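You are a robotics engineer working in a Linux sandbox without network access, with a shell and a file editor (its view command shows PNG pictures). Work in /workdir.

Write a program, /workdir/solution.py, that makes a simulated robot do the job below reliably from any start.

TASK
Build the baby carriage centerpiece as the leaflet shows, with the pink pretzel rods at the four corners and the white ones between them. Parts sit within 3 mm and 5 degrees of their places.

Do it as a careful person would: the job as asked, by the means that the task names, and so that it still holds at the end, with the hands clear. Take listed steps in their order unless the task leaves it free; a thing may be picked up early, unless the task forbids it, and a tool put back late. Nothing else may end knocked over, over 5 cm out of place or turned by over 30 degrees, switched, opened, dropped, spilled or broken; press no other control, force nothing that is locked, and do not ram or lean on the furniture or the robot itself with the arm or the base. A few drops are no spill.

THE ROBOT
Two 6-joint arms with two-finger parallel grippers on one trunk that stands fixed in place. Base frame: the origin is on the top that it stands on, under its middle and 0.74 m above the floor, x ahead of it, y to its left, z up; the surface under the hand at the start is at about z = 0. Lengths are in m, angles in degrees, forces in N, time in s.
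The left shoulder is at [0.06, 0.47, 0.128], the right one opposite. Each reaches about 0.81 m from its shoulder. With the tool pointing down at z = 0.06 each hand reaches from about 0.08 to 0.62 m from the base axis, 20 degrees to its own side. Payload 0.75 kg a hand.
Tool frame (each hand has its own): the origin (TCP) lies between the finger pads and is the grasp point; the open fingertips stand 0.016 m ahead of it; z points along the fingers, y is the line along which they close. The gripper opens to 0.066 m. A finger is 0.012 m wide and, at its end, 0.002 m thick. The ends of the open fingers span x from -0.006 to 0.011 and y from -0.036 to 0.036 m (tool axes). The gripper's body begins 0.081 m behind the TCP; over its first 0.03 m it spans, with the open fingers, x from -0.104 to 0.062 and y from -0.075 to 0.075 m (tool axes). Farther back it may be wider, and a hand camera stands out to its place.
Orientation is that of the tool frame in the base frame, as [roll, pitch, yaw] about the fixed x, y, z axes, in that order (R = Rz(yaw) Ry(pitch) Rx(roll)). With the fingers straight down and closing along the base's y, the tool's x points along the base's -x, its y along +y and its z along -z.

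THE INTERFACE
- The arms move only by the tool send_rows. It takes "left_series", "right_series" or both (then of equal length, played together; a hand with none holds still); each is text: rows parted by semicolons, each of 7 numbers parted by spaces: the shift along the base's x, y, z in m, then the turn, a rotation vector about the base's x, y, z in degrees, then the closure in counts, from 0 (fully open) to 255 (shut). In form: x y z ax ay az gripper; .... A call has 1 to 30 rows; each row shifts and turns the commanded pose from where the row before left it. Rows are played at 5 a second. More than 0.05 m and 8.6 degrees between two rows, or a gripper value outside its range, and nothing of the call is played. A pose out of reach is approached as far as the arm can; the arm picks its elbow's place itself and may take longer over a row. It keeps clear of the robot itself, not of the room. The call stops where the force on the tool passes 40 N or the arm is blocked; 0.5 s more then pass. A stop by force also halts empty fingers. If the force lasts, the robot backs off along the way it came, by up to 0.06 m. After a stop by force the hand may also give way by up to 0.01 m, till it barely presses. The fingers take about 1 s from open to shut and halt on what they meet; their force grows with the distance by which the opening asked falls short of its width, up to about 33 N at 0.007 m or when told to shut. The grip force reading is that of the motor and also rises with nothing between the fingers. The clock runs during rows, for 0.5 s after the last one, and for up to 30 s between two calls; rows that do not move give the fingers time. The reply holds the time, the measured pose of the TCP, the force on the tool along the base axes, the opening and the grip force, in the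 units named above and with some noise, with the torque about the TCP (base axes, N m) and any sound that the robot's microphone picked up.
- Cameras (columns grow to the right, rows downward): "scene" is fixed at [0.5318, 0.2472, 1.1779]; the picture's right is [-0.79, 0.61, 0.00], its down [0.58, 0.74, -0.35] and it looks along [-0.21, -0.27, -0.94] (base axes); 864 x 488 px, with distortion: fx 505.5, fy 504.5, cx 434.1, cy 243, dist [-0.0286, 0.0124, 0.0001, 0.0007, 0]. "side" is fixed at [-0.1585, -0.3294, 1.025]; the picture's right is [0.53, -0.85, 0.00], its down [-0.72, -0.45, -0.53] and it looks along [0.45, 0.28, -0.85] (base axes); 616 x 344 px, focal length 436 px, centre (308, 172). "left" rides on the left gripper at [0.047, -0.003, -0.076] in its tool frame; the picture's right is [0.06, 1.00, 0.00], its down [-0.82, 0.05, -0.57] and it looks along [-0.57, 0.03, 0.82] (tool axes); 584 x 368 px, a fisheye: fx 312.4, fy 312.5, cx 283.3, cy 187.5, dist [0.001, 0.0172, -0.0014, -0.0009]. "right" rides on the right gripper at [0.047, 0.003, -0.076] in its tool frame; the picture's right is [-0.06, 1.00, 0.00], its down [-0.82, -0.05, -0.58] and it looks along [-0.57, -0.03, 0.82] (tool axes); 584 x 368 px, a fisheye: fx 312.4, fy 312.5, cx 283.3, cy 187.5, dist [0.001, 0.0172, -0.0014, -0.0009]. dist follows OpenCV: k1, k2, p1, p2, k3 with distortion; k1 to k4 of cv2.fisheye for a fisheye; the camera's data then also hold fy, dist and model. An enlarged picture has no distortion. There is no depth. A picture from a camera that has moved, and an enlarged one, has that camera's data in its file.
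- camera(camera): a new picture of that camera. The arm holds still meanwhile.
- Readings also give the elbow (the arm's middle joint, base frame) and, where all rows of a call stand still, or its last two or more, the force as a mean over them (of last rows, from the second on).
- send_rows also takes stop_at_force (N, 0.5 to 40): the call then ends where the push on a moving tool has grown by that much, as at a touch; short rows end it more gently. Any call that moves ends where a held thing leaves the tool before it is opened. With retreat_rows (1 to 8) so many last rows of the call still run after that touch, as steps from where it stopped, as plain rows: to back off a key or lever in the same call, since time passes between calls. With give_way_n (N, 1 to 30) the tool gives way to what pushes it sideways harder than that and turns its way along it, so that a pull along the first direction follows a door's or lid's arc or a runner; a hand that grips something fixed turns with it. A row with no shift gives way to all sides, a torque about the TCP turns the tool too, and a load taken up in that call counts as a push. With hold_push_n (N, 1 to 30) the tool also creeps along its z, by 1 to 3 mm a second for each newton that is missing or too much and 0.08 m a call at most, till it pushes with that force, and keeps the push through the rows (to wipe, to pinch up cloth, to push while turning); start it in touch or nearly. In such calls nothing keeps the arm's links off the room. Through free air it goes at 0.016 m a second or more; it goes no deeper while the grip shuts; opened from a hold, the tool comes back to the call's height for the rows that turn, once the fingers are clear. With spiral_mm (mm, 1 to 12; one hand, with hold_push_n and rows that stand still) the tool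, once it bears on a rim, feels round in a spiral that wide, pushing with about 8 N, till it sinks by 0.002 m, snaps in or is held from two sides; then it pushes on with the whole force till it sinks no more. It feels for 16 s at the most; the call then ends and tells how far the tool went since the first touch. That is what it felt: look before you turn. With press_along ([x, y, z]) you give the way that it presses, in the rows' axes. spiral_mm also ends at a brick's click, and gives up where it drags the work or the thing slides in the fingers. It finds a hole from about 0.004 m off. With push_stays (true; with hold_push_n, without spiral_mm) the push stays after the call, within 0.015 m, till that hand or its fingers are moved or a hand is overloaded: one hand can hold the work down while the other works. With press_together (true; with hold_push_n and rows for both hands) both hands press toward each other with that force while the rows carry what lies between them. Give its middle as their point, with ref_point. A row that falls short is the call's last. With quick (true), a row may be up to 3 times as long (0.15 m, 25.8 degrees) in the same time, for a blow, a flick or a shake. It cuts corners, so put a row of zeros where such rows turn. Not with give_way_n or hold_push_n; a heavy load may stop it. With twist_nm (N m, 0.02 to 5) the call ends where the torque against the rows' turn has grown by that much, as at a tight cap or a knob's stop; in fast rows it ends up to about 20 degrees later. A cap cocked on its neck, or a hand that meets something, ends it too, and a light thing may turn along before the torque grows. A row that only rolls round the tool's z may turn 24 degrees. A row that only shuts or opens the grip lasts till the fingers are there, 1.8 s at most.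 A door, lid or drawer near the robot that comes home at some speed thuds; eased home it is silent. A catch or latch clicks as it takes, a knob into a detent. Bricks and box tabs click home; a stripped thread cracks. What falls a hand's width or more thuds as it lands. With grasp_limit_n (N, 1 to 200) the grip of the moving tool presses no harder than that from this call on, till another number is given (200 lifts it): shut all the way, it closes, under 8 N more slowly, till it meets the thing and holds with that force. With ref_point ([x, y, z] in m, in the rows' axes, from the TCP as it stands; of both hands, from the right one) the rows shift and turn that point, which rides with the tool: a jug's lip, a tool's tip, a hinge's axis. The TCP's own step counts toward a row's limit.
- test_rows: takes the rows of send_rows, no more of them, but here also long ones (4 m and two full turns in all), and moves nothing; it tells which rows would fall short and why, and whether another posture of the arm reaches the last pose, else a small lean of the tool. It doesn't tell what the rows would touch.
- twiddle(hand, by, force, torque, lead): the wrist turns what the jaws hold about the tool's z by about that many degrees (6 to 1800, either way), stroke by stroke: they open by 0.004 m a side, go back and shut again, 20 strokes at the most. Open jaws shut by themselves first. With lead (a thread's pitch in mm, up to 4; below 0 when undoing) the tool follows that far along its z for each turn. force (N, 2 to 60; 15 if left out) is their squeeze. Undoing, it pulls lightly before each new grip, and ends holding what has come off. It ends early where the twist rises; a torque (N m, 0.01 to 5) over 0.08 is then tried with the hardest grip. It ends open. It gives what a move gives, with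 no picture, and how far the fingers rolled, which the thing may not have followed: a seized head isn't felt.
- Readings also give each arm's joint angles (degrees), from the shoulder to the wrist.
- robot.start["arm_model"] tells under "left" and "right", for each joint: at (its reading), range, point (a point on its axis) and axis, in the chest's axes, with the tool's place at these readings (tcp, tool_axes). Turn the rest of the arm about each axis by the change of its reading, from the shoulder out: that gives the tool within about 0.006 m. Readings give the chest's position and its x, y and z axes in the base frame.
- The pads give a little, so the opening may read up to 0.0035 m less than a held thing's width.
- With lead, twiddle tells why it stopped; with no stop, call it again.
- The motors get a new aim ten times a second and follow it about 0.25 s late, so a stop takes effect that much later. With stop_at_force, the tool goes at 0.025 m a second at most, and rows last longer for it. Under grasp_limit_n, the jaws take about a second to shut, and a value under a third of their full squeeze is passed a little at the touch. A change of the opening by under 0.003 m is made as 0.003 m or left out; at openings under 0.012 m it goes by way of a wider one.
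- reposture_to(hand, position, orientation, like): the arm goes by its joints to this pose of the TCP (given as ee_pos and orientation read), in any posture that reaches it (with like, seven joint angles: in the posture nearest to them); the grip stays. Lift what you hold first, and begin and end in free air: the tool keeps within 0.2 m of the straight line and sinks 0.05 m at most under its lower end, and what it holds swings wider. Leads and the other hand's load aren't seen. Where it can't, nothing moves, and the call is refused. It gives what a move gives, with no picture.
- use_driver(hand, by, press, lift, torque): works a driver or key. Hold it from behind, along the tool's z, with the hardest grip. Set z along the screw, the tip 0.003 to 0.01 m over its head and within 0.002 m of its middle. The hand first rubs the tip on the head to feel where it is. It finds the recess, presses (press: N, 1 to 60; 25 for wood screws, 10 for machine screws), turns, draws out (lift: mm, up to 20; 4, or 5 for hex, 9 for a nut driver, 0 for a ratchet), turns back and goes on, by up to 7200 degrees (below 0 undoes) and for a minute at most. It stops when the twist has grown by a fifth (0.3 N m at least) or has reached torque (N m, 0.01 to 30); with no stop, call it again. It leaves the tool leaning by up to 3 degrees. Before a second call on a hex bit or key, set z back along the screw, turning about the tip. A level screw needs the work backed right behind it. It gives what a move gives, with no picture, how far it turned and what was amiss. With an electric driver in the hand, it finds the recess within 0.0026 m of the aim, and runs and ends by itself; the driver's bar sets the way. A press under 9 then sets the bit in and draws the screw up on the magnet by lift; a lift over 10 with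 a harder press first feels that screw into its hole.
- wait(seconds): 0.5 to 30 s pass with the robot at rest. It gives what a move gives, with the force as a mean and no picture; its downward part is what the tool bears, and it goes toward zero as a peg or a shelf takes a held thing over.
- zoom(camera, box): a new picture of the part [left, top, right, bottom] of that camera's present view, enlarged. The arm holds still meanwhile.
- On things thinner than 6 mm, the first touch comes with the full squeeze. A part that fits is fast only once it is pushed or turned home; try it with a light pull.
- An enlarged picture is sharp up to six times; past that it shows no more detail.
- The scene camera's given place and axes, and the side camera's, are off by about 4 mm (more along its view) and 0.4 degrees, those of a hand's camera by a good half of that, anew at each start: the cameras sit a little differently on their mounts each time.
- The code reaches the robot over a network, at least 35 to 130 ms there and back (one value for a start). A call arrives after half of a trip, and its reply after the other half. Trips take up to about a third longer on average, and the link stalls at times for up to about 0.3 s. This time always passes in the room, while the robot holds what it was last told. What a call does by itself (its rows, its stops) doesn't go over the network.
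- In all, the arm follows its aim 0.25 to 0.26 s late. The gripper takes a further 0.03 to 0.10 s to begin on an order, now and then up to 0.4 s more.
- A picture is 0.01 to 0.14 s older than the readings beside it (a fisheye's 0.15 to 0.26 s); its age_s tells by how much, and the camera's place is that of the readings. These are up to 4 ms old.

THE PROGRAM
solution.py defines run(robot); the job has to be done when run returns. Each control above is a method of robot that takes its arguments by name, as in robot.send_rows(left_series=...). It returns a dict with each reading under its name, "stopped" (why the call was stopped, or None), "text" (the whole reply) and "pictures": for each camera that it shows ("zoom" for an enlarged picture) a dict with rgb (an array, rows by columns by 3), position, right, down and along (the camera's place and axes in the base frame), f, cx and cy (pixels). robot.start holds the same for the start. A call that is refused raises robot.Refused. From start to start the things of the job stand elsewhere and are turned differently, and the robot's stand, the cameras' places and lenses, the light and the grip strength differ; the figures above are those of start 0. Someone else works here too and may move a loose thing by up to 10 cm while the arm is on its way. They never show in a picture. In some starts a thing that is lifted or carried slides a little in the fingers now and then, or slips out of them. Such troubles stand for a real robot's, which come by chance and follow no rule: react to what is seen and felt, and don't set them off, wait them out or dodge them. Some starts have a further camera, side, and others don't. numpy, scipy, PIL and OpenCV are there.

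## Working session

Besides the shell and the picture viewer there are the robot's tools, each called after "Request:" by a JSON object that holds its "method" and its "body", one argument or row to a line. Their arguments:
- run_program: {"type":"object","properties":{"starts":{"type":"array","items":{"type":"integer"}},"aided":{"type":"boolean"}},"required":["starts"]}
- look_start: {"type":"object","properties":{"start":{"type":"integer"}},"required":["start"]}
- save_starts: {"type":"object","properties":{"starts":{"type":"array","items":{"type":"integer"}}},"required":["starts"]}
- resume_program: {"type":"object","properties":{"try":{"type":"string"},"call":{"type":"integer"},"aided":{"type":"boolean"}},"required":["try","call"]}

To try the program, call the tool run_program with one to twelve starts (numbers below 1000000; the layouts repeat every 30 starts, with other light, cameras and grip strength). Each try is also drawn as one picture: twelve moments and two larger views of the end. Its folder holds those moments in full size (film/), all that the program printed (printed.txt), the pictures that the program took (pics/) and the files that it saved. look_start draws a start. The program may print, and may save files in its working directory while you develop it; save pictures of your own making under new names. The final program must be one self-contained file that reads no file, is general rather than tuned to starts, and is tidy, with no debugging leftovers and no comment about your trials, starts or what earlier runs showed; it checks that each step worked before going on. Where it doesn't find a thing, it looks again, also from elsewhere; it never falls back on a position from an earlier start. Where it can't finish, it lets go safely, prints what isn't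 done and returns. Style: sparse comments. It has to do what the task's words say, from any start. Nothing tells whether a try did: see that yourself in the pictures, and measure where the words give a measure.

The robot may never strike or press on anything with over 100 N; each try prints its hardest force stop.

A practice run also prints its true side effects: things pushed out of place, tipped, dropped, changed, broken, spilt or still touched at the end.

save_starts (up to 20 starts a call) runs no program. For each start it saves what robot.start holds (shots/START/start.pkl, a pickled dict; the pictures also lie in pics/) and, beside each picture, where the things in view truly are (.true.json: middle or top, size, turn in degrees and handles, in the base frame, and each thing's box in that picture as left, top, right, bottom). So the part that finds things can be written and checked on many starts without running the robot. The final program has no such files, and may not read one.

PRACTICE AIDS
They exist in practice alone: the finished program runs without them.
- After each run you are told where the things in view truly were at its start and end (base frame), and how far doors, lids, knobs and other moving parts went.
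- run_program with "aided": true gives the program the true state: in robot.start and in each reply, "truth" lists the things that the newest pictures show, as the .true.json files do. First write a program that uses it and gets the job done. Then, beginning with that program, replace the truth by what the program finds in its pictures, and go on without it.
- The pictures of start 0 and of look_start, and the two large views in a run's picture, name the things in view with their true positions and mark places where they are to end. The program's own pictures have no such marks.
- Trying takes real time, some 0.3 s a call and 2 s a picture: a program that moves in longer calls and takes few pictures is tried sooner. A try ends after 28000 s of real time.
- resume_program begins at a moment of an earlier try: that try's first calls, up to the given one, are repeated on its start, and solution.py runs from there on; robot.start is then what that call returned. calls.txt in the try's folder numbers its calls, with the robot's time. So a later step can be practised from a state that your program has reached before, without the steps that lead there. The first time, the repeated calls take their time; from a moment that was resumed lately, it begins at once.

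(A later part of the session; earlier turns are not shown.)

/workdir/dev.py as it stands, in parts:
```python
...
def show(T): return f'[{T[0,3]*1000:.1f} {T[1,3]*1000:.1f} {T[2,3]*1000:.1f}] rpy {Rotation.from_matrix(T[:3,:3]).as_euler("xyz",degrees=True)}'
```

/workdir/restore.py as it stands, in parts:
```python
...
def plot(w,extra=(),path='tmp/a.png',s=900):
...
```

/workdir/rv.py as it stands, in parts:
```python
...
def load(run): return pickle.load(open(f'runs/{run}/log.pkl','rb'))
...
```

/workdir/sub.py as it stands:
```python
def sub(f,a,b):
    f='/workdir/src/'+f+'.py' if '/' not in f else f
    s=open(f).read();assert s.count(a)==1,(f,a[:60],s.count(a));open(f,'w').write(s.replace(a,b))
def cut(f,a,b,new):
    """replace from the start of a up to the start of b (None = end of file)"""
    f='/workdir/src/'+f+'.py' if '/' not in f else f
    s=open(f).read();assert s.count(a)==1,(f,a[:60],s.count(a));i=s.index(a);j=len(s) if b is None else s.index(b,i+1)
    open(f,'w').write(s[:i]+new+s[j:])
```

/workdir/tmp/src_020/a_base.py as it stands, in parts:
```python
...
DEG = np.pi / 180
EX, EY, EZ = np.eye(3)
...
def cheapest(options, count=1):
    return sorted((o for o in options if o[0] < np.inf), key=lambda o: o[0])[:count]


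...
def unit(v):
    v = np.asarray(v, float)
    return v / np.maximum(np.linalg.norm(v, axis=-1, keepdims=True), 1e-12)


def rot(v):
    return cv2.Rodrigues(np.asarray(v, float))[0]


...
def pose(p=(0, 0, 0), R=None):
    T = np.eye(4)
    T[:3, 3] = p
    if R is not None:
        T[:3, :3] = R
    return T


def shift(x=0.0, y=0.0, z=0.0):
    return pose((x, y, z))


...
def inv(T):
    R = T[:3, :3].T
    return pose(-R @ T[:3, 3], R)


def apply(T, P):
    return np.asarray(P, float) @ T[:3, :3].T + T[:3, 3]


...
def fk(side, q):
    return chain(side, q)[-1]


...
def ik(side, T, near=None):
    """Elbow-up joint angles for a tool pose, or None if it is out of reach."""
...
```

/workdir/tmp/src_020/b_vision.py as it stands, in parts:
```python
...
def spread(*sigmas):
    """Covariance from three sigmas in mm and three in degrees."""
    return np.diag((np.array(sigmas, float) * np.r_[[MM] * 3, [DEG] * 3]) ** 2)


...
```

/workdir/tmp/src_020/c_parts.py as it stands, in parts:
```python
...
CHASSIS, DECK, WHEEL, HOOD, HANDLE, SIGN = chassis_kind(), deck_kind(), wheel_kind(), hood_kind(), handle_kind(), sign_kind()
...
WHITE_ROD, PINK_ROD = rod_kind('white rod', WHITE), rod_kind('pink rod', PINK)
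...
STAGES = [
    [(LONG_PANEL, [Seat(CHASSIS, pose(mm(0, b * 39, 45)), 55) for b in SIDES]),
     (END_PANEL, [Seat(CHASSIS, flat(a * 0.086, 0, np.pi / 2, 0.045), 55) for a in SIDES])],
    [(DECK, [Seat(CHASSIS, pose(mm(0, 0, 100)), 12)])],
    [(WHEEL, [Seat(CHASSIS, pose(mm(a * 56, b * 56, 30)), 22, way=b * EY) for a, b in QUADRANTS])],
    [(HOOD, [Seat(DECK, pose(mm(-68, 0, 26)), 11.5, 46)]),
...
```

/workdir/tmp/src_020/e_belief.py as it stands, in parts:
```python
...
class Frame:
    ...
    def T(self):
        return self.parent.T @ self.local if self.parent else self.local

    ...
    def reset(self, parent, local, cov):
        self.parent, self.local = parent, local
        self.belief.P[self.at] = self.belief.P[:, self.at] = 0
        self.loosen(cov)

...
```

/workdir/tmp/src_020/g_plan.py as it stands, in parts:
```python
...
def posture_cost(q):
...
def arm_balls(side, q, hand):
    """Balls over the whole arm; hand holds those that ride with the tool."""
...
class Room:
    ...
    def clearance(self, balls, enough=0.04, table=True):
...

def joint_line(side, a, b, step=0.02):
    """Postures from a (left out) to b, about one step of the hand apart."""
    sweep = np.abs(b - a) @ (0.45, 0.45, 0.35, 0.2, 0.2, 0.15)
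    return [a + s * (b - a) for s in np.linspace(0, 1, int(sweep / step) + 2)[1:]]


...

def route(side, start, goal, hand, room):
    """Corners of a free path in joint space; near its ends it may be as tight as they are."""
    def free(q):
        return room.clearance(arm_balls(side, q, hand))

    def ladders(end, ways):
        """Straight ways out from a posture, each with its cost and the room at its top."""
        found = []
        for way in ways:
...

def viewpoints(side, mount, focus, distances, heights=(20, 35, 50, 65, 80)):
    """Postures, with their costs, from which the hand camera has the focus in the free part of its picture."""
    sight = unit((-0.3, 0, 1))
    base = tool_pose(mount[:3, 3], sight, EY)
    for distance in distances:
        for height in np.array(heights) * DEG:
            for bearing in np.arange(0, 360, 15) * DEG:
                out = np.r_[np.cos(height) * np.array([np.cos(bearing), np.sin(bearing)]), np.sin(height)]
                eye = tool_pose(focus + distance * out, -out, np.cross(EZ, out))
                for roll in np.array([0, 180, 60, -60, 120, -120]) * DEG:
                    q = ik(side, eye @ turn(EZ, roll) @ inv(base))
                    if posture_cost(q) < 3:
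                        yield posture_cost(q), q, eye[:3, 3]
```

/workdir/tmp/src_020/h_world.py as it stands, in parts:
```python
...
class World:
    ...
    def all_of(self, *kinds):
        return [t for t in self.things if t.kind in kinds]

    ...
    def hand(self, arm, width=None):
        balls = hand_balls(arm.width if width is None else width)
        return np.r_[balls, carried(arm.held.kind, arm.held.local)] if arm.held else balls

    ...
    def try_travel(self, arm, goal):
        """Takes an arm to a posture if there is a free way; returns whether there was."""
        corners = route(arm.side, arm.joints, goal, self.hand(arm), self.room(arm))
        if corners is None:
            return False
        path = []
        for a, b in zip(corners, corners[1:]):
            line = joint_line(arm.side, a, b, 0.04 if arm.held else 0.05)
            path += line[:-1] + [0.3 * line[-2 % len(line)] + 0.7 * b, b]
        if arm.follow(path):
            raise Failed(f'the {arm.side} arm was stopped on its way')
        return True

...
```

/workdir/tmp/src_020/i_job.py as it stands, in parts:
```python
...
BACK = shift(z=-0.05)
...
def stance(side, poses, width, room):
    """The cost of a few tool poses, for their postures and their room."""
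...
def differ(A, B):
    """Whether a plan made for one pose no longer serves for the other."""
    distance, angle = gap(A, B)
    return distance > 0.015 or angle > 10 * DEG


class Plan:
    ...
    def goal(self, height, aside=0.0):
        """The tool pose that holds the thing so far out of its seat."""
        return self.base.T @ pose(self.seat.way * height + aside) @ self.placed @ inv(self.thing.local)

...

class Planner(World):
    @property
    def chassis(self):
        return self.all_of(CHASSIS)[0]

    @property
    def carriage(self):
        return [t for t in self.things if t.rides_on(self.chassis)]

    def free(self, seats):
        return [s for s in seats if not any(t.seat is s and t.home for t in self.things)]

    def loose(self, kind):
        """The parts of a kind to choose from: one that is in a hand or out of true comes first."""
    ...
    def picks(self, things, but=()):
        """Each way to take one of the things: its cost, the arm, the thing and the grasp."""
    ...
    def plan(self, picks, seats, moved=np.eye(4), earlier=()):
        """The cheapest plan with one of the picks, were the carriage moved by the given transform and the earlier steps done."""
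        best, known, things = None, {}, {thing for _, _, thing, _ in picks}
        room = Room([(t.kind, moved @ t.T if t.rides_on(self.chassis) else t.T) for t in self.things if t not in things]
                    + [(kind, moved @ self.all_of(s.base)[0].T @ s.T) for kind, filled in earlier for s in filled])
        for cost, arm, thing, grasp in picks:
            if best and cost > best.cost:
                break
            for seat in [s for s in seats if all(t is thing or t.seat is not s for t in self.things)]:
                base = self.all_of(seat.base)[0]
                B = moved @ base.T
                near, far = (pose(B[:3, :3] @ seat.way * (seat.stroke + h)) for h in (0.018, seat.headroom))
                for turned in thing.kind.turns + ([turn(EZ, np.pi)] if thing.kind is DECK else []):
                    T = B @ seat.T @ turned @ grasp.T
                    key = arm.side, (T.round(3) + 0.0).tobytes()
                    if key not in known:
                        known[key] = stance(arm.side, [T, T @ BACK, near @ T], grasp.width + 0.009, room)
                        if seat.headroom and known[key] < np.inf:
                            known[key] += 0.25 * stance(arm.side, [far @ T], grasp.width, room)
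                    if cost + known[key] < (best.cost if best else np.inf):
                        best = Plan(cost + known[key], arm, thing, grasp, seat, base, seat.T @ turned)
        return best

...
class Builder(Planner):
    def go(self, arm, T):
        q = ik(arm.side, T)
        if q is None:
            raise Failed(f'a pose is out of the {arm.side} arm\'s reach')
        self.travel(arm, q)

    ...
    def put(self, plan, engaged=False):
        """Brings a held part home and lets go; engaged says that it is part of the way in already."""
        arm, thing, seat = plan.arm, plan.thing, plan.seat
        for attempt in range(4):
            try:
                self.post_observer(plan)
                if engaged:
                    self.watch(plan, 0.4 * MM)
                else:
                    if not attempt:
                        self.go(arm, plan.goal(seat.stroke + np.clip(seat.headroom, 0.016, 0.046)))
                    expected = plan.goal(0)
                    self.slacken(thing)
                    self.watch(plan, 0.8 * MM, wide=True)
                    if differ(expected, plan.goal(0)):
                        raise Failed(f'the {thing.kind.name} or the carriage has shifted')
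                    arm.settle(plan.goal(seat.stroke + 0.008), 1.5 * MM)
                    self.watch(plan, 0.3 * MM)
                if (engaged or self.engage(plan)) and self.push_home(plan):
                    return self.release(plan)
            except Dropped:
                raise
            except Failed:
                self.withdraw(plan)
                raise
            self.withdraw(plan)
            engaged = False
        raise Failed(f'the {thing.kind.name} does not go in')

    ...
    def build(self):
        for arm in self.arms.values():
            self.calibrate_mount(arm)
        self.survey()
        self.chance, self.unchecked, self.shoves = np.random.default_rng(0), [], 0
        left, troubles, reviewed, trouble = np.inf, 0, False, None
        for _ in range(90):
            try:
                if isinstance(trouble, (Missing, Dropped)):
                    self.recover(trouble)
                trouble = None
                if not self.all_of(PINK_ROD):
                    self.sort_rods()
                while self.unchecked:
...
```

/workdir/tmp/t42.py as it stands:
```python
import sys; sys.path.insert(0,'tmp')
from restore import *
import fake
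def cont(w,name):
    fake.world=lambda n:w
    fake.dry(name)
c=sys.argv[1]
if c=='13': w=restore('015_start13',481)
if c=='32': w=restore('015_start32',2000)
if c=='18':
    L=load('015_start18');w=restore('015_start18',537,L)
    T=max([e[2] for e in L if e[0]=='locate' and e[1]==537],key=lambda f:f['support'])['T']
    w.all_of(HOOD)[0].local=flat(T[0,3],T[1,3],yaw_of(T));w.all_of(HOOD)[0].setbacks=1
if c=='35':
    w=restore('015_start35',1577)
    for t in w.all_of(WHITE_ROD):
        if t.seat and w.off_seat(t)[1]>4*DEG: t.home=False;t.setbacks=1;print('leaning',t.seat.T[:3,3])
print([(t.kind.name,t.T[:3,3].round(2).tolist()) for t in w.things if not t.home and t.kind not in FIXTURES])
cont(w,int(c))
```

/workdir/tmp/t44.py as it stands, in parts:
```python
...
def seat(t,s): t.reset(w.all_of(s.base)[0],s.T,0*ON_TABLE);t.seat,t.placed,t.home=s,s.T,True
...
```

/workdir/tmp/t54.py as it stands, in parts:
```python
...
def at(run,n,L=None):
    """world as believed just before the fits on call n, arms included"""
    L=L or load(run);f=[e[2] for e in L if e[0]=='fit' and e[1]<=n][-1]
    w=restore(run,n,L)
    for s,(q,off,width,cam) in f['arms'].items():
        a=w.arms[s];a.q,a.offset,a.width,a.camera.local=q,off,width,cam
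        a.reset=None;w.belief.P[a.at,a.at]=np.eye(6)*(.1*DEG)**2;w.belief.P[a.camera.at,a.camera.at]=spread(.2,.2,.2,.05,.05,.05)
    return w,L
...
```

```bash
cd /workdir && grep -n "" runs/020_start67/trace.txt | grep -v " fit " | grep -n -A12 -B22 -m1 "no free way" | cut -c1-220; cat dev.py state.py | head -80; cat src/c_parts.py | sed -n 150,315p
```

```text
425-425:1028 1705s close in pink rod 0.67 [ -2.04   0.47 -46.11   0.25   0.36   0.21]
426-426:1030 1708s rethink pink rod 1 0.55 0.66 [-1.19 -0.96  0.05 -0.87  0.92 -1.23]
427-427:1030 1708s close in pink rod 0.56 [ -0.37  -0.17 -22.85  -0.2   -0.03  -0.08]
428-428:1035 1716s gripped pink rod 13.3 [-0.54 -0.11 -0.06 -0.15 -0.14  0.07]
429-429:1036 1719s lifted 13.3
430-430:1036 1719s vantage left [0.07 0.14 0.15] hidden 0.0 score 0.22
431-431:1040 1729s watch [0.67 0.73] [0.8  0.71] [66.52  1.23] 0.17 [ 0.23 -0.5  -0.17]
432-432:1044 1734s watch [0.74 0.87] [0.65 0.7 ] [28.18  1.55] 0.13 [ 0.11 -0.23 -0.01]
433-433:1047 1736s watch [0.74 0.86] [0.66 0.72] [22.52  0.81] 0.11 [-0.09 -0.06  0.08]
434-434:1050 1739s rethink pink rod 2 0.68 0.65 [ 0.05 -0.55 -0.2  -0.82  0.12  0.43]
435-435:1050 1739s watch [0.96 0.86] [0.67 0.7 ] [11.64  0.69] 0.19 [-0.21  0.24  0.03]
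436-436:1050 1739s peck 0 -8.36
437-437:1053 1742s rethink pink rod 2 0.66 0.63 [-0.41 -2.26  0.5  -2.13  0.57  0.27]
438-438:1053 1742s watch [0.8  0.88] [0.66 0.7 ] [0.09 1.13] 0.19 [ 0.11 -0.14 -0.25]
439-439:1057 1747s rethink pink rod 1 0.42 0.57 [-0.41 -2.45 -1.64 -0.55  0.4  -0.36]
440-440:1058 1747s inspect pink rod True [ 0.24  0.56  0.54 -0.53 -0.   -0.31] 1.3 0.53 doubt 0.2
441-441:1058 1747s plan pink rod right 0.96 [-18.  34.   6.] tilt 15.0
442-442:1065 1767s close in pink rod 0.69 [  1.13  -1.15 -45.19  -0.35  -0.33   0.57]
443-443:1067 1769s close in pink rod 0.65 [  0.74  -0.94 -22.75  -0.15  -0.02  -0.08]
444-444:1071 1776s gripped pink rod 13.3 [-0.31 -0.43  0.53  0.15 -0.05 -0.13]
445-445:1072 1779s lifted 13.3
446-446:1072 1779s vantage left [-0.19  0.19  0.18] hidden 0.0 score 0.97
447:447:1076 1807s TROUBLE there is no free way for the right arm
448-448:1076 1807s plan pink rod right 0.94 [-18.  34.   6.] tilt 15.05
449-449:1076 1807s vantage left [-0.19  0.19  0.18] hidden 0.0 score 0.97
450-450:1080 1844s TROUBLE there is no free way for the right arm
451-451:1080 1844s plan pink rod right 0.94 [-18.  34.   6.] tilt 15.05
452-452:1080 1844s vantage left [-0.19  0.19  0.18] hidden 0.0 score 0.97
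453-453:1084 1881s TROUBLE there is no free way for the right arm
454-454:1084 1881s plan pink rod right 0.94 [-18.  34.   6.] tilt 15.05
455-455:1084 1881s vantage left [-0.19  0.19  0.18] hidden 0.0 score 0.97
456-456:1088 1919s TROUBLE there is no free way for the right arm
457-457:1088 1919s plan pink rod right 0.94 [-18.  34.   6.] tilt 15.05
458-458:1088 1919s vantage left [-0.19  0.19  0.18] hidden 0.0 score 0.97
459-459:1092 1957s TROUBLE there is no free way for the right arm
import sys, json, glob, pickle, os
sys.path.insert(0,'/workdir')
import plt
from PIL import Image
def load_src(files=None):
    fs=sorted(glob.glob('/workdir/src/*.py')) if files is None else [glob.glob(f'/workdir/src/{f}_*.py')[0] for f in files]
    g={}
    for f in fs: exec(compile(open(f).read(),f,'exec'),g)
    return g
globals().update({k:v for k,v in load_src().items() if not k.startswith('__')})
np.set_printoptions(precision=2,suppress=True,linewidth=220)
def lv(path):
    path=path.replace('.png','')
    d=json.load(open(path+'.json'));d['rgb']=np.array(Image.open(path+'.png').convert('RGB'))
    return View(d)
def pic(run,n): return lv(glob.glob(f'/workdir/runs/{run}/pics/{n:03d}_*.png')[0])
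def draw(view,things,scale=1.0,others=(),step=4,crop=None):
    im=cv2.resize(view.rgb[:,:,::-1].copy(),None,fx=scale,fy=scale,interpolation=cv2.INTER_CUBIC)
    for k,(sh,T) in enumerate(things):
        if not (sh.lines or sh.outlines): continue
        e=Edges(sh,T,view,[t for j,t in enumerate(things) if j!=k]+list(others),step=step/scale)
        for p in e.uv: cv2.circle(im,tuple(int(v) for v in ((p+0.5)*scale-0.5)*16),14,[(255,0,0),(0,200,0),(0,0,255),(255,0,255),(0,255,255)][k%5],-1,cv2.LINE_AA,4)
    if crop: im=im[int(crop[1]*scale):int(crop[3]*scale),int(crop[0]*scale):int(crop[2]*scale)]
    return im
def back(view,uv,z=None,plane=None):
    xy=(np.atleast_2d(uv)-view.centre)/view.focal
    D=np.c_[xy,np.ones(len(xy))]@view.T[:3,:3].T;o=view.T[:3,3]
    n,d=(EZ,z) if plane is None else plane
    return o+D*((d-o@n)/(D@n))[:,None]
def rectify(view,T,x,y,res):
    X,Y=np.meshgrid(np.arange(x[0],x[1],res),np.arange(y[1],y[0],-res))
    uv=view.pixels(apply(T,np.c_[X.ravel(),Y.ravel(),np.zeros(X.size)])).reshape(X.shape+(2,)).astype(np.float32)
    return cv2.remap(view.rgb[:,:,::-1].copy(),uv,None,cv2.INTER_CUBIC)
def grid(im,x,y,res,step=0.01):
    im=im.copy();ov=im.copy()
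    for v in np.arange(np.ceil(x[0]/step),x[1]/step):
        u=int(round((v*step-x[0])/res));cv2.line(ov,(u,0),(u,im.shape[0]),(255,0,0));cv2.putText(im,f'{v*step*1000:.0f}',(u+1,10),0,0.33,(0,255,255))
    for v in np.arange(np.ceil(y[0]/step),y[1]/step):
        u=int(round((y[1]-v*step)/res));cv2.line(ov,(0,u),(im.shape[1],u),(255,0,0));cv2.putText(im,f'{v*step*1000:.0f}',(0,u-1),0,0.33,(0,255,255))
    return cv2.addWeighted(im,0.75,ov,0.25,0)
def show(T): return f'[{T[0,3]*1000:.1f} {T[1,3]*1000:.1f} {T[2,3]*1000:.1f}] rpy {Rotation.from_matrix(T[:3,:3]).as_euler("xyz",degrees=True)}'
from rv import *
class Fake:
    class Refused(Exception): pass
    def __init__(s,n): s.start=pickle.load(open(f'shots/{n}/start.pkl','rb'))
def ortho(T):
    T=T.astype(float);u,_,vt=np.linalg.svd(T[:3,:3]);T[:3,:3]=u@vt;return T
def state(run,L,ns,kind,held=True):
    """world as it was just before the first fit of that kind in picture ns[0]; views ns"""
    w=Builder(Fake(0));w.things=[]
    f=[e[2] for e in L if e[0]=='fit' and e[1]==ns[0] and e[2]['kind']==kind][0]
    for nm,T in f['things']: w.add(KINDS[nm],None,ortho(T),spread(.3,.3,.3,.2,.2,.2))
    for s,a in f['arms'].items(): w.arms[s].q,w.arms[s].offset,w.arms[s].width=a[:3]
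    views=[]
    for n in ns:
        g=[e[2] for e in L if e[0]=='fit' and e[1]==n][-1];v=picn(run,L,n);v.name=g['cam'];v.T=g['camT']
        w.cameras[v.name]=Frame(w.belief,None,v.T,spread(.1,.1,.1,.02,.02,.02));views.append(v)
    t=w.things[f['idx']]
    if held:
        arm=min(w.arms.values(),key=lambda a:a.width);t.reset(arm,inv(arm.T)@t.T,spread(.3,.3,.3,.2,.2,.2));w.belief.P[arm.at,arm.at]*=1e-4
    return w,t,views
def tr(what,*a):
    if what not in('fit','locate','log'): print('  ',what,*[round(x,2) if isinstance(x,float) else x for x in a])
Builder.build.__globals__['trace']=tr
    return Kind('hood', s, [(-30, 30, -29, 29, 0, 35), (-18, 30, -29, 29, 35, 60)], grasps, tips=[(-12, 0, 0), (16, 0, 0)],
                rests=[np.eye(4), shift(z=0.03) @ turn(EY, np.pi / 2)], spare=spare)


def handle_kind():
    grip = np.array([22.3, 0, 70.5])
    s = Shape().tube(mm(*grip) - mm(0, 26.7, 0), mm(*grip) + mm(0, 26.7, 0), 0.008, TEAL)
    for y in (-20, 20):
        s.tube(mm(0, y, 0), mm(0, y, 1.2), 0.00225, DOWEL, rings=(1, 0), r_end=0.00345)
        s.tube(mm(0, y, 1.2), mm(0, y, 42.2), 0.00345, DOWEL, rings=(0, 0))
        s.tube(mm(0, y, 42.2), mm(grip[0], y, grip[2]), 0.00345, DOWEL, rings=(0, 0))
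    grasps = pinches(grip, EY, -EZ, 54, leanings(0, 15, 28, 40, 52, 68) + [-85, -100], depth=4)
    for R in (rot(EY * -a * DEG) for a in (45, 68, 93, 115)):
        grasps += pinches(grip, R[:, 0], -R[:, 2], 16, leanings(0, 20, 40), cost=3, depth=3)
    for y in (-20, 20):
        grasps += pinches((0, y, 36), EY, -EZ, 7, (-40, -54, -68, -85, -100), cost=2, depth=5)
    spare, knee = [], np.array([0, 0, 42.2])
    for point, axis in (((0, 0, 22), EZ), ((0, 0, 35), EZ), (0.65 * knee + 0.35 * grip, unit(grip - knee))):
        for y, roll in ((y, roll) for y in (-20, 20) for roll in leanings(0, 12, 24, 36, 48)):
            closing = rot(axis * roll * DEG) @ EY
            spare += pinches(np.add(point, (0, y, 0)), closing, np.cross(closing, axis), 7, leanings(0, 12, 24, 36, 48, 60),
                             cost=3 + (roll / 45) ** 2, depth=4, play=10)
    boxes = [(-4, 4, b * 16, b * 24, 0, 46) for b in SIDES] + [(0, 20, b * 16, b * 24, 44, 64) for b in SIDES]
    # It lies on its grip and its feet, or the feet are propped up on something.
    rests = [shift(z=0.008 - apply(R, mm(*grip))[2]) @ R for R in (turn(EY, a * DEG) for a in (68.5, 92))]
    return Kind('handle', s, boxes + [(15, 30, -27, 27, 63, 78)], grasps, rests=rests, tips=[(0, -20, 0), (0, 20, 0)], spare=spare)


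def rod_kind(name, paint):
    r, low, top = 0.0074, 0.0483, 0.1232
    s = Shape().tube(mm(0, 0, 0), (0, 0, low), 0.0056, CRUST, rings=(1, 0)).tube((0, 0, low), (0, 0, top), r, COATING, rings=(0, 0))
    for z, a, coat, ring in ((low, np.linspace(0, -0.71, 3), COATING, 3), (top, np.linspace(0, 1.45, 5), paint, 1)):
        for u, v in zip(a, a[1:]):
            s.tube((0, 0, z + r * np.sin(u)), (0, 0, z + r * np.sin(v)), r * np.cos(u), coat, rings=(0, ring), r_end=r * np.cos(v))
    closings = [(np.cos(a), np.sin(a), 0) for a in np.arange(0, 180, 15) * DEG]
    grasps = [g for c in closings for g in pinches((0, 0, 118), c, -EZ, 15, leanings(0, 15, 30, 45), best=8, depth=10)]
    spare = [g for c in closings for g in pinches((0, 0, 116), c, -EZ, 15, leanings(52, 64, 77, 90), 2, best=50, depth=3, play=9)]
    for g in grasps:
        end_on = unit(apply(g.T, EYE))[2] > np.cos(10 * DEG)
        g.cost = 3 * g.cost + 1.5 * end_on
    return Kind(name, s, [(-7.2, 7.2, -7.2, 7.2, 0, 131)], grasps, around(EZ, 15), [shift(z=r) @ turn(EY, np.pi / 2)], EZ,
                squeeze=5, spare=spare)


def sign_kind():
    s = Shape().box(mm(-4, 4), mm(-2, 2), mm(0, 125), WOOD)
    t = np.linspace(0, np.pi, 21)
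    half = np.c_[16 * np.sin(t) ** 3, 13 * np.cos(t) - 5 * np.cos(2 * t) - 2 * np.cos(3 * t) - np.cos(4 * t)]
    half = half * 0.0018125 + (0, 0.1484)
    for a in SIDES:
        rim = half * (a, 1)
        for piece in (rim[2:15], np.r_[rim[[2, 14, 16]], [(0, rim[16, 1]), (0, rim[2, 1])]], rim[[16, 18, 2]]):
            piece = piece[ConvexHull(piece).vertices]
            s.prism(piece, -0.0035, 0.0035, PINK, UPRIGHT, weight=0)
        s.lines += [((u[0], y, u[1]), (v[0], y, v[1]), 1) for u, v in zip(rim[2:18], rim[3:]) for y in (-0.0035, 0.0035)]
    grasps = pinches((0, 0, 149), EY, -EZ, 7, leanings(0, 15, 30, 45, 60, 75), best=20, depth=16)
    return Kind('sign', s, [(-4, 4, -2, 2, 0, 125), (-29, 29, -3.5, 3.5, 125, 170)], grasps, around(EZ, 180),
                [shift(z=0.002) @ turn(EX, 89.3 * DEG)], squeeze=10,
                spare=pinches((0, 0, 156), EX, -EZ, 58, leanings(62, 75, 90), best=50, depth=0))


def rod_rack_kind():
    s = Shape().box(mm(-56, 116), mm(-122.5, 29.5), mm(0, 26), BOARD)
    slotted_block(s, 0, 26, 52)
    for y in (22, -18):
        s.hole(mm(70.5, y, 26), EZ, 0.00375)
    return Kind('rod rack', s, [(-56, 116, -122.5, 29.5, 0, 26), (-11, 11, -9, 9, 26, 52)])


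def leaflet_kind():
    s = Shape().prism(mm((0, 0), (148, 0), (148, 257)), -0.21, 0.21, WHITE, UPRIGHT)
    return Kind('leaflet', s, [(x, 152, -212, 212, 0, (x + 20) * 1.74) for x in range(-2, 130, 16)])


def kitchen_kind(counter, wall):
    """The counter to the right and the wall to the left, given where each may begin (mm)."""
    s = Shape().box(mm(330, 900), mm(-1100, -573), mm(146, 182), COATING, weight=0)
    s.box(mm(-100, 750), mm(-598, 598), mm(-30, 0), BOARD, weight=0)
    s.lines += [(mm(x, y, z), mm(720, y, z), 1) for x, y, z in ((-50, -598, 0), (-50, 598, 0), (330, -573, 182), (330, -573, 146))]
    return Kind('kitchen', s, [(210, 1200, -900, counter, 0, 190), (190, 1200, -900, counter - 35, 0, 225), (-600, 1200, wall, 900, 0, 1500)],
                grid=1)


CHASSIS, DECK, WHEEL, HOOD, HANDLE, SIGN = chassis_kind(), deck_kind(), wheel_kind(), hood_kind(), handle_kind(), sign_kind()
LONG_PANEL, END_PANEL = panel_kind('long panel', 81.5), panel_kind('end panel', 34.5)
WHITE_ROD, PINK_ROD = rod_kind('white rod', WHITE), rod_kind('pink rod', PINK)
ROD_RACK, LEAFLET = rod_rack_kind(), leaflet_kind()
KITCHEN, UNSEEN_KITCHEN = kitchen_kind(-570, 592), kitchen_kind(-515, 572)
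FIXTURES = LEAFLET, KITCHEN, UNSEEN_KITCHEN
PANEL_RACK = Kind('panel rack', Shape().box(mm(-100, 100), mm(-193, 50.5), mm(0, 19.5), BOARD), [(-100, 100, -193, 51, 0, 20)])

STOCK = {
    PANEL_RACK: [(LONG_PANEL, pose(mm(0, y, 8))) for y in (-26, 26)] + [(END_PANEL, pose(mm(x, -78, 8))) for x in (-50, 50)]
    + [(WHEEL, pose(mm(x, y, 35.3))) for y in (-173, -128) for x in (-45, 45)],
    ROD_RACK: [(SIGN, pose(mm(0, 0, 28)))] + [(WHITE_ROD, pose(mm(x, y, 8))) for y in (-54.5, -98.5) for x in (-30, 10, 50, 90)],
}


class Seat:
    """A part's place on the chassis or the deck: how far it slides in, from how far out it has to come (mm), and which way."""

    def __init__(self, base, T, stroke, headroom=0, way=EZ):
        self.base, self.T, self.stroke, self.headroom, self.way = base, T, stroke * MM, headroom * MM, way


def rod_seats(corner):
    return [Seat(DECK, pose(mm(x, y, 6)), 20, 60) for x, y in ROD_HOLES if (x != 20 and y != 0) == corner]


# The leaflet's steps, grouped by what the arms can do without moving the carriage.
STAGES = [
    [(LONG_PANEL, [Seat(CHASSIS, pose(mm(0, b * 39, 45)), 55) for b in SIDES]),
     (END_PANEL, [Seat(CHASSIS, flat(a * 0.086, 0, np.pi / 2, 0.045), 55) for a in SIDES])],
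    [(DECK, [Seat(CHASSIS, pose(mm(0, 0, 100)), 12)])],
    [(WHEEL, [Seat(CHASSIS, pose(mm(a * 56, b * 56, 30)), 22, way=b * EY) for a, b in QUADRANTS])],
    [(HOOD, [Seat(DECK, pose(mm(-68, 0, 26)), 11.5, 46)]),
     (HANDLE, [Seat(DECK, pose(mm(89, 0, 5)), 21)]),
     (WHITE_ROD, rod_seats(False)),
     (PINK_ROD, rod_seats(True)),
     (SIGN, [Seat(DECK, pose(mm(20, 0, 26)), 26, 105)])],
]


# ---------------------------------------------------------------- the robot's body

def finger_ring(b, width, z, pad=0.0):
    s = (0.0155 - z) / 0.041
    x0, x1, y0, y1 = mm(-1.1, 8.9, -0.1, 1.3) + s * mm(-14.8, 7.9, 4.1, 18.9) + pad * np.array([-1, 1, -0.3, 1])
    return np.array([(x, b * (width / 2 + y), z + pad) for x, y in ((x0, y0), (x1, y0), (x1, y1), (x0, y1))])


def finger_outline(width):
    s = Shape()
    for b in SIDES:
        tip, root = finger_ring(b, width, 0.0155), finger_ring(b, width, -0.0255)
        s.frustum(tip, root, FINGER, 0)
        s.lines += [(tip[0], tip[1], 1), (tip[1], tip[2], 1), (tip[0], root[0], 1), (tip[2], root[2], 1)]
    return s


def hand_mask(width):
    """The gripper as something that hides the view."""
    s = Shape()
    for b in SIDES:
        middle = finger_ring(b, width, -0.0255, 0.0008)
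        y0, y1 = b * (width / 2 + 0.007), b * (width / 2 + 0.034)
        s.frustum(finger_ring(b, width, 0.0155, 0.0008), middle, ROBOT, 0)
        s.frustum(middle, np.array([(-0.03, y0, -0.062), (0.031, y0, -0.062), (0.031, y1, -0.062), (-0.03, y1, -0.062)]), ROBOT, 0)
        s.box(mm(-24, 24), (y0, y1), mm(-85, -62), ROBOT, weight=0)
    s.box(mm(-42, 27), mm(-77, 77), mm(-132, -80), ROBOT, weight=0)
    s.box(mm(-106, -40), mm(-23, 23), mm(-150, -78), ROBOT, weight=0)
    s.box(mm(25, 64), mm(-14, 14), mm(-125, -84), ROBOT, weight=0)
    return s.tube(mm(0, 0, -225), mm(0, 0, -130), 0.042, ROBOT, weight=0)


BODY = mm(*[(x, y, -104, 27) for x in (-17, 4) for y in (-54, -27, 0, 27, 54)], (50, 0, -80, 17), (42, 0, -104, 22),
          (-55, 0, -122, 28), (-78, 0, -103, 31), (-72, 0, -130, 28), (0, 0, -145, 42), (0, 0, -175, 42), (0, 0, -205, 45))


def hand_balls(width):
    """Balls (x, y, z, radius) that cover the fingers, and after them the gripper's body."""
    balls = []
    for z, x0, x1, y, r in mm((14, 0, 8, 1.2, 1.5), (9, -1.5, 8, 2.6, 2.3), (2, -3, 8.5, 4.6, 3.6), (-7, -4.5, 8.5, 7, 5.3),
                              (-18, -6.5, 8.5, 10, 7.5), (-32, -10, 11, 14, 10), (-48, -15, 17, 18, 13), (-65, -15, 17, 20, 14)):
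        balls += [(x, b * (width / 2 + y), z, r) for x in np.linspace(x0, x1, 3) for b in SIDES]
    return np.r_[balls, BODY]
```

```bash
cd /workdir && cat > tmp/t56.py <<'E'
import sys; sys.path.insert(0,'tmp')
from t54 import *
run='020_start67';L=load(run)
w,_=at(run,1076,L)
a=w.arms['right']
def setq(n):
  for s,b in w.arms.items():
    b.q=[e[4] for e in L if e[0]=='arm' and e[2]==s and e[1]<=n][-1];b.width=[e[4][s+'_gripper_width'] for e in L if e[0]=='call' and e[1]<=n and s+'_gripper_width' in e[4]][-1]
setq(1071)
r=min(w.all_of(PINK_ROD),key=lambda t:np.linalg.norm(apply(t.T,(0,0,.118))-a.T[:3,3]));r.seat=None;r.reset(a,inv(a.T)@r.T,spread(1,1,1,1,1,1));a.held=r
setq(1076)
for s,b in w.arms.items(): print(s,b.joints/DEG,show(b.T),b.width)
for t in w.things:
    if 'rod' in t.kind.name or t.kind in(SIGN,CHASSIS): print(t.kind.name,show(t.T),t.home)
if __name__=='__main__':
  room=w.room(a);B=arm_balls('right',a.joints,w.hand(a));c=[room.clearance(b[None]) for b in B];i=np.argmin(c);print('start clearance',c[i],B[i],i,len(B))
  for up in (0.01,.025,.05,.075,.1,.125):
    q=ik('right',shift(z=up)@a.T,a.joints);B=arm_balls('right',q,w.hand(a));c=[room.clearance(b[None]) for b in B];i=np.argmin(c);print(up,q/DEG,posture_cost(q),round(c[i],4),B[i],i)
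  p=w.plan(w.picks([r]),w.free(STAGES[3][3][1]));print(p.cost,p.seat.T[:3,3])
  for h in (.016,.046,.06,.08,.1):
    q=ik('right',p.goal(p.seat.stroke+h));B=arm_balls('right',q,w.hand(a));c=[room.clearance(b[None]) for b in B];i=np.argmin(c);print('goal',h,q/DEG,posture_cost(q),round(c[i],4),B[i],i)
  q=ik('right',p.goal(p.seat.stroke+.046));t=time.time();print(route('right',a.joints,q,w.hand(a),room),time.time()-t)
  cv2.imwrite('tmp/a.png',plot(w))
E
rm -f tmp/a.png; ./py tmp/t56.py
```

```text
left [  0.3  -49.99 115.02  -4.17 105.96   1.45] [171.6 456.6 296.2] rpy [-176.4     9.15  177.68] 0.0661
right [ 32.91 -32.47 131.84  -9.37  92.28 140.35] [199.6 -418.4 171.2] rpy [-179.71   14.93   73.18] 0.0133
chassis [220.5 -24.3 0.0] rpy [-0.27 -0.08  8.99] False
rod rack [286.7 -345.9 -0.4] rpy [  0.32  -0.15 -77.5 ] False
sign [286.6 -345.9 27.6] rpy [  0.32  -0.15 -77.5 ] False
white rod [202.6 -26.5 106.7] rpy [-0.17  0.4  24.51] True
pink rod [207.7 -60.5 106.5] rpy [  0.06   0.11 -20.9 ] True
white rod [244.4 -54.3 106.1] rpy [   0.28   -0.26 -140.81] True
white rod [234.3 12.6 106.4] rpy [  -0.06   -0.2  -140.11] True
pink rod [283.1 -48.0 106.8] rpy [ -0.58  -0.01 -36.26] True
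white rod [277.6 -14.2 106.4] rpy [   0.     -0.13 -140.98] True
pink rod [200.6 -416.0 46.8] rpy [  0.06   0.19 -77.14] False
pink rod [210.0 -455.1 7.3] rpy [  0.32  -0.15 -77.5 ] False
start clearance 0.021470028127479498 [ 0.21 -0.42  0.05  0.  ] 90 105
0.01 [ 32.91 -32.79 130.11  -9.39  94.3  140.01] 0.0 0.0252 [ 0.2  -0.42  0.13  0.  ] 78
0.025 [ 32.91 -33.11 127.42  -9.44  97.27 139.52] 0.0 0.0253 [ 0.2  -0.42  0.13  0.  ] 77
0.05 [ 32.91 -33.28 122.75  -9.58 102.04 138.71] 0.0 0.0253 [ 0.2  -0.42  0.13  0.  ] 76
0.075 [ 32.91 -33.03 117.82  -9.78 106.66 137.89] 0.0 0.0255 [ 0.2  -0.42  0.14  0.  ] 75
0.1 [ 32.91 -32.4  112.61 -10.05 111.17 137.06] 0.0 0.0268 [ 0.2  -0.42  0.15  0.  ] 74
0.125 [ 32.91 -31.41 107.1  -10.4  115.62 136.19] 0.2049804743473665 0.04 [ 0.21 -0.42  0.28  0.  ] 0
0.8441462692540314 [-0.02  0.03  0.01]
goal 0.016 [74.56 19.11 57.88 -1.58 88.01  5.08] 0.0 0.0124 [ 0.19 -0.    0.14  0.  ] 82
goal 0.046 [74.56 21.54 48.11 -1.59 95.35  4.87] 0.6218675538668084 0.0125 [ 0.19 -0.    0.17  0.  ] 82
goal 0.06 [74.56 23.32 42.35 -1.6  99.33  4.76] 1.8642057162270582 0.0125 [ 0.19 -0.    0.19  0.  ] 82
goal 0.08 [ 74.56  27.4   31.15  -1.65 106.45   4.55] inf 0.0174 [0.21 0.   0.22 0.  ] 67Traceback (most recent call last):
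  File "/workdir/tmp/t56.py", line 21, in <module>
    q=ik('right',p.goal(p.seat.stroke+h));B=arm_balls('right',q,w.hand(a));c=[room.clearance(b[None]) for b in B];i=np.argmin(c);print('goal',h,q/DEG,posture_cost(q),round(c[i],4),B[i],i)
                                            ~~~~~~~~~^^^^^^^^^^^^^^^^^^^^^
  File "/workdir/src/g_plan.py", line 23, in arm_balls
    frames = chain(side, q)
  File "/workdir/src/a_base.py", line 117, in chain
    for step, axis, angle in zip(steps, (EZ, EY, EY, EZ, EY, EZ), q):
                             ~~~^^^^^^^^^^^^^^^^^^^^^^^^^^^^^^^^^^^^
TypeError: 'NoneType' object is not iterable
```

```bash
cd /workdir && cp -r src tmp/src_ctx10a && cat sub.py && cat > tmp/e1.py <<'E'
from sub import *
cut('g_plan','def route(side, start, goal, hand, room):','def viewpoints(','''class Router:
    """Finds a free path in joint space; near its ends it may be as tight as they are."""

    def __init__(self, side, hand, room):
        self.side, self.hand, self.room, self.chance = side, hand, room, np.random.default_rng(0)

    def free(self, q):
        return self.room.clearance(arm_balls(self.side, q, self.hand))

    def fits(self, q, ends, margin):
        return self.free(q) > min([margin] + [least + 0.08 * np.abs(q - end).max() for end, least in ends])

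    def passable(self, corners, ends, margin):
        line = [q for a, b in zip(corners, corners[1:]) for q in joint_line(self.side, a, b, 0.012)]
        return all(self.fits(line[i], ends, margin) for i in sorted(range(len(line)), key=lambda i: (i % 8 != 3, i % 2)))

    def ladders(self, end, ways):
        """Straight ways out from a posture, each with its cost and the room at its top."""
        found = []
        for way in ways:
            rungs, least = [end], self.free(end)
            need = min(least - 0.002, 0.02)
            while least >= need and len(rungs) < 8:
                if len(rungs) > 1 or not found:
                    found.append((0.08 * len(rungs) + 40 * max(0.022 - least, 0) + 0.2 * (1 - way[2]), rungs, least - 0.002))
                q = ik(self.side, pose(0.025 * way) @ fk(self.side, rungs[-1]), rungs[-1])
                if posture_cost(q) == np.inf or self.free((q + rungs[-1]) / 2) < need:
                    break
                rungs, least = rungs + [q], self.free(q)
        return cheapest(found, 14)

    def arches(self, pairs):
        """Ways from one ladder's top to another's that bend up and back."""
        draw = self.chance.uniform
        for k in range(1200):
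            _, up, _, down = pairs[int(draw() ** 2 * len(pairs))]
            a, b = up[1][-1], down[1][-1]
            back, fold, pitch, swing = draw((0, -35, -25, -25), (50, 30, 25, 25)) * DEG * draw(0.15, 1)
            lift = np.array([swing * (k % 3 == 0), -back, fold, 0, back - fold + pitch * (k % 4 == 0), 0])
            shares = [(draw(),), (0, 1), np.sort(draw(size=2)), (0, 0.5, 1)][k % 7 % 4]
            vias = [a + np.clip(s + self.chance.normal(size=6) * 0.35 * (k % 5 > 1), 0, 1) * (b - a) + lift * draw(0, 1.5) for s in shares]
            for q in vias:
                q[4] = np.clip(q[4], 20 * DEG, 117 * DEG)
            if all(posture_cost(q) < np.inf for q in vias):
                yield span(np.diff([a, *vias, b], axis=0)).sum() + up[0] + down[0], up, vias, down

    def over_the_top(self, start, goal, ways, margin):
        ups, downs = self.ladders(start, ways), self.ladders(goal, ways)
        pairs = cheapest([(up[0] + down[0], up, [], down) for up in ups for down in downs], None)
        for paths in (pairs, self.arches(pairs)):
            for _, (_, up, above), vias, (_, down, beyond) in cheapest(paths, None):
                if (all(self.free(q) > margin for q in vias)
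                        and self.passable([up[-1], *vias, down[-1]], [(up[-1], above), (down[-1], beyond)], margin)):
                    return up + vias + down[::-1]

    def threaded(self, start, goal, margin):
        """Grows a tree of ways from each end until they meet."""
        ends, trees = [(q, self.free(q) - 0.002) for q in (start, goal)], ([[start]], [[goal]])
        for k in range(2500):
            own, other = trees[k % 2], trees[1 - k % 2]
            way = own[int(len(own) * self.chance.uniform() ** (0.3, 1, 3)[k % 3])]
            step = self.chance.normal((0, 0, 0.3, 0, 0, 0), (1, 1, 1, 4, 4, 4)) * self.chance.uniform(0.008, 0.04)
            q = ik(self.side, pose(step[:3]) @ fk(self.side, way[-1]) @ pose(R=rot(step[3:])), way[-1])
            if posture_cost(q) == np.inf or not self.passable([way[-1], q], ends, margin):
                continue
            own.append(way + [q])
            near = other[np.argmin(span(np.array([w[-1] for w in other]) - q))]
            line = joint_line(self.side, q, near[-1], 0.012)
            gone = next((i for i, p in enumerate(line) if not self.fits(p, ends, margin)), None)
            if gone is None:
                corners, short = (own[-1] + near[::-1])[::1 - 2 * (k % 2)], [start]
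                while len(corners) > 1:
                    last = next((i for i in range(len(corners) - 1, 1, -1) if self.passable([corners[0], corners[i]], ends, margin)), 1)
                    corners = corners[last:]
                    short.append(corners[0])
                return short
            if gone > 3:
                own.append(own[-1] + [line[gone - 2]])

    def route(self, start, goal):
        """The corners of a path, or None."""
        slants = [unit((np.cos(a), np.sin(a), rise)) for a in np.arange(0, 360, 30) * DEG for rise in (0.2, 1.2)]
        return (self.over_the_top(start, goal, [EZ], 0.022) or self.over_the_top(start, goal, [EZ, *slants], 0.022)
                or self.threaded(start, goal, 0.018) or self.over_the_top(start, goal, [EZ], 0.012)
                or self.threaded(start, goal, 0.012) or self.threaded(start, goal, 0.007))


''')
sub('g_plan','def joint_line(','''def span(steps):
    return np.linalg.norm(steps * (1, 1, 1, 0.4, 0.4, 0.2), axis=1)


def joint_line(''')
sub('h_world',"route(arm.side, arm.joints, goal, self.hand(arm), self.room(arm))","Router(arm.side, self.hand(arm), self.room(arm)).route(arm.joints, goal)")
E
./py tmp/e1.py; grep -n "route(" src/*.py tmp/fake.py tmp/t42.py tmp/devhead.py
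cat > tmp/t57.py <<'E'
import sys; sys.path.insert(0,'tmp')
from t56 import *
room=w.room(a);p=w.plan(w.picks([r]),w.free(STAGES[3][3][1]))
for h in (.046,.016):
  q=ik('right',p.goal(p.seat.stroke+h))
  for m in (.018,.012,.007):
    for seed in range(3):
      R=Router('right',w.hand(a),room);R.chance=np.random.default_rng(seed)
      t=time.time();c=R.threaded(a.joints,q,m);print(h,m,seed,c and len(c),round(time.time()-t,1))
      if c and seed==0:
        for x in c: print('    ',show(fk('right',x)),round(R.free(x),4))
E
./py tmp/t57.py | tail -n +14
```

```text
def sub(f,a,b):
    f='/workdir/src/'+f+'.py' if '/' not in f else f
    s=open(f).read();assert s.count(a)==1,(f,a[:60],s.count(a));open(f,'w').write(s.replace(a,b))
def cut(f,a,b,new):
    """replace from the start of a up to the start of b (None = end of file)"""
    f='/workdir/src/'+f+'.py' if '/' not in f else f
    s=open(f).read();assert s.count(a)==1,(f,a[:60],s.count(a));i=s.index(a);j=len(s) if b is None else s.index(b,i+1)
    open(f,'w').write(s[:i]+new+s[j:])
src/g_plan.py:159:    def route(self, start, goal):
src/h_world.py:56:        corners = Router(arm.side, self.hand(arm), self.room(arm)).route(arm.joints, goal)
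0.046 0.018 0 6 0.5
     [199.6 -418.4 171.2] rpy [-179.71   14.93   73.18] 0.0215
     [179.6 -98.1 326.0] rpy [ 179.84   19.06 -132.01] 0.0233
     [154.7 -86.1 326.6] rpy [ 178.82   24.87 -139.61] 0.0185
     [141.6 -41.9 379.9] rpy [ 179.32   30.55 -138.72] 0.0331
     [181.4 -16.7 396.1] rpy [-178.43   28.68 -105.68] 0.04
     [198.0 9.0 296.6] rpy [-179.77   15.08 -110.63] 0.0125
0.046 0.018 1 6 0.4
0.046 0.018 2 5 1.9
0.046 0.012 0 5 0.3
     [199.6 -418.4 171.2] rpy [-179.71   14.93   73.18] 0.0215
     [200.0 -83.2 354.2] rpy [ 174.24    8.6  -127.86] 0.0202
     [172.7 -21.8 390.8] rpy [169.04  28.53 -99.17] 0.04
     [181.4 -16.7 396.1] rpy [-178.43   28.68 -105.68] 0.04
     [198.0 9.0 296.6] rpy [-179.77   15.08 -110.63] 0.0125
0.046 0.012 1 5 0.4
0.046 0.012 2 4 1.9
0.046 0.007 0 4 0.4
     [199.6 -418.4 171.2] rpy [-179.71   14.93   73.18] 0.0215
     [197.6 -145.2 354.3] rpy [ 176.66    8.75 -139.25] 0.04
     [181.4 -16.7 396.1] rpy [-178.43   28.68 -105.68] 0.04
     [198.0 9.0 296.6] rpy [-179.77   15.08 -110.63] 0.0125
0.046 0.007 1 4 0.6
0.046 0.007 2 7 1.7
0.016 0.018 0 5 2.4
     [199.6 -418.4 171.2] rpy [-179.71   14.93   73.18] 0.0215
     [112.5 -122.7 277.8] rpy [ 160.82   14.65 -157.74] 0.0312
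     [160.2 26.2 294.0] rpy [ 140.06   38.49 -131.76] 0.04
     [186.7 33.3 269.7] rpy [-176.37   16.93 -107.3 ] 0.0188
     [198.0 9.0 266.6] rpy [-179.77   15.08 -110.63] 0.0124
0.016 0.018 1 5 0.9
0.016 0.018 2 5 0.9
0.016 0.012 0 5 1.4
     [199.6 -418.4 171.2] rpy [-179.71   14.93   73.18] 0.0215
     [143.7 -129.2 403.6] rpy [ 177.2    16.32 -114.72] 0.04
     [138.0 -30.6 327.7] rpy [ 177.99   16.55 -114.99] 0.0172
     [200.6 55.1 312.4] rpy [-178.22   29.99 -119.01] 0.04
     [198.0 9.0 266.6] rpy [-179.77   15.08 -110.63] 0.0124
0.016 0.012 1 5 0.9
0.016 0.012 2 6 1.9
0.016 0.007 0 5 0.4
     [199.6 -418.4 171.2] rpy [-179.71   14.93   73.18] 0.0215
     [196.8 -152.7 325.5] rpy [ 176.81    8.48 -140.27] 0.04
     [172.7 -21.8 360.8] rpy [169.04  28.53 -99.17] 0.04
     [181.4 -16.7 366.1] rpy [-178.43   28.68 -105.68] 0.0219
     [198.0 9.0 266.6] rpy [-179.77   15.08 -110.63] 0.0124
0.016 0.007 1 4 1.4
0.016 0.007 2 4 2.4
```

```bash
cd /workdir && cat > tmp/e2.py <<'E'
from sub import *
sub('i_job','''class Planner(World):
    @property''','''class Planner(World):
    def __init__(self, robot):
        super().__init__(robot)
        self.chance, self.unchecked, self.balks, self.shoves = np.random.default_rng(0), [], [], 0

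    @property''')
sub('i_job','''        self.chance, self.unchecked, self.shoves = np.random.default_rng(0), [], 0
        left,''','''        left,''')
sub('i_job','''                B = moved @ base.T
''','''                B = moved @ base.T
                balked = 2.5 * sum(a is arm and s is seat and not differ(was, B) for a, s, was in self.balks)
''')
sub('i_job',"known[key] = stance(arm.side, [T, T @ BACK, near @ T], grasp.width + 0.009, room)","known[key] = balked + stance(arm.side, [T, T @ BACK, near @ T], grasp.width + 0.009, room)")
sub('i_job','''                        self.go(arm, plan.goal(seat.stroke + np.clip(seat.headroom, 0.016, 0.046)))
''','''                        self.balks.append((arm, seat, plan.base.T))
                        self.go(arm, plan.goal(seat.stroke + np.clip(seat.headroom, 0.016, 0.046)))
                        self.balks.pop()
''')
sub('h_world','''        corners = Router(arm.side, self.hand(arm), self.room(arm)).route(arm.joints, goal)
        if corners is None:
            return False
        path = []
        for a, b in zip(corners, corners[1:]):
            line = joint_line(arm.side, a, b, 0.04 if arm.held else 0.05)
''','''        router, path = Router(arm.side, self.hand(arm), self.room(arm)), []
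        corners = router.route(arm.joints, goal)
        if corners is None:
            return False
        for a, b in zip(corners, corners[1:]):
            tight = min(router.free(a), router.free(b)) < 0.018
            line = joint_line(arm.side, a, b, 0.025 if tight else 0.04 if arm.held else 0.05)
''')
E
./py tmp/e2.py
grep -v " fit " runs/020_start66/trace.txt | grep -n -B22 -A14 -m1 "out of the left" | cut -c1-200; grep -n "" runs/020_start66/calls.txt | sed -n 120,134p | cut -c1-200
```

```text
58-117 191s JUMPED
59-117 191s rethink long panel 2 0.34 0.35 [ 1.09  0.87  6.13  0.6  -3.43 -0.29]
60-117 191s rethink long panel 2 0.34 0.63 [ 3.   -1.11  4.4  -1.5  -7.01 -0.4 ]
61-117 191s JUMPED
62-118 191s rethink long panel 1 0.25 0.83 [-0.59 -0.62  1.57 -2.17  0.31  1.86]
63-118 191s JUMPED
64-119 191s vantage right [-0.23 -0.13  0.18] hidden 0.0 score 1.49
65-121 201s watch [0.   0.   1.   0.72 0.69 0.86] [0.   0.   1.   1.   0.71 0.67] [51.94  1.94] 0.62 [-1.68  8.28  0.43]
66-124 205s rethink chassis 2 0.24 0.76 [-1.29 -5.56 -0.58 -0.91  0.03 -0.36]
67-124 205s JUMPED
68-124 205s rethink long panel 2 0.28 0.46 [-5.02  2.78  7.67  1.2  -4.37 -0.29]
69-124 205s rethink long panel 2 0.48 0.78 [-4.3   2.38 -5.28 -1.55 -1.48 -0.79]
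70-124 205s JUMPED
71-124 205s vantage right [ 0.11 -0.18  0.15] hidden 0.0 score 0.88
72-127 218s rethink long panel 1 0.11 0.78 [ 6.33 -1.87  4.18  0.07 -0.33  1.43]
73-127 218s JUMPED
74-127 218s watch [0.   0.   1.   0.74] [0.78 0.   1.   1.  ] [53.92  4.02] 0.44 [-1.21 10.05  1.1 ]
75-128 222s vantage right [ 0.11 -0.18  0.15] hidden 0.0 score 1.18
76-130 222s rethink chassis 2 0.4 0.44 [ 0.18 -3.26 -0.33 -0.14  0.07 -0.37]
77-130 222s rethink long panel 2 0.52 0.77 [-0.36  1.85 -0.1   3.04  0.56 -2.39]
78-130 222s JUMPED
79-130 222s watch [0.45 0.  ] [0.65 0.   1.  ] [70.98  5.63] 0.41 [-5.43 10.7  -0.65]
80:131 227s TROUBLE a pose is out of the left arm's reach
81-131 227s shove [ 0.24 -0.  ] -135.0 right long panel [12 12 12] [ 0. 12. 12.]
82-144 253s close in long panel 0.7 [  1.08   0.13 -45.65   0.01  -0.05   0.33]
83-147 257s close in long panel 0.69 [  0.64   0.09 -24.78   0.01  -0.18   0.15]
84-152 265s gripped long panel 2.8 [-1.43  0.57 -1.26 -0.16 -0.32 -0.03]
85-157 281s shoved [-0.72  1.79 -0.   -0.   -0.   -1.53]
86-158 281s vantage right [ 0.15 -0.15  0.25] hidden 0.0 score 0.33
87-160 286s rethink long panel 1 0.09 0.91 [ -0.8    0.6  -11.61   0.75  -1.1    0.47]
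88-160 286s JUMPED
89-160 286s vantage right [-0.2  -0.05  0.25] hidden 0.0 score 0.65
90-162 294s inspect long panel True [-0.69  0.12  0.52  0.25 -0.01  0.24] 0.87 0.34 doubt 0.29
91-162 294s plan long panel left 0.0 [  0. -39.  45.] tilt 10.25
92-162 294s vantage right [ 0.13 -0.23  0.18] hidden 0.0 score 0.73
93-168 314s watch [0.8 0.9] [0.84 0.78] [73.02  0.9 ] 0.5 [ 0.75 -1.06  0.23]
94-173 318s watch [0.86 0.82 0.77] [0.82 0.76 0.76] [63.54  1.95] 0.25 [ 1.24 -0.08  0.02]
120:120 201.1 s send_rows
121:121 201.2 s zoom
122:122 205.1 s send_rows
123:123 205.1 s zoom
124:124 205.2 s zoom
125:125 216.0 s send_rows
126:126 218.5 s send_rows
127:127 218.6 s zoom
128:128 222.0 s send_rows
129:129 222.2 s zoom
130:130 222.3 s zoom
131:131 226.9 s send_rows
132:132 227.4 s zoom
133:133 227.8 s zoom
134:134 228.0 s zoom
```

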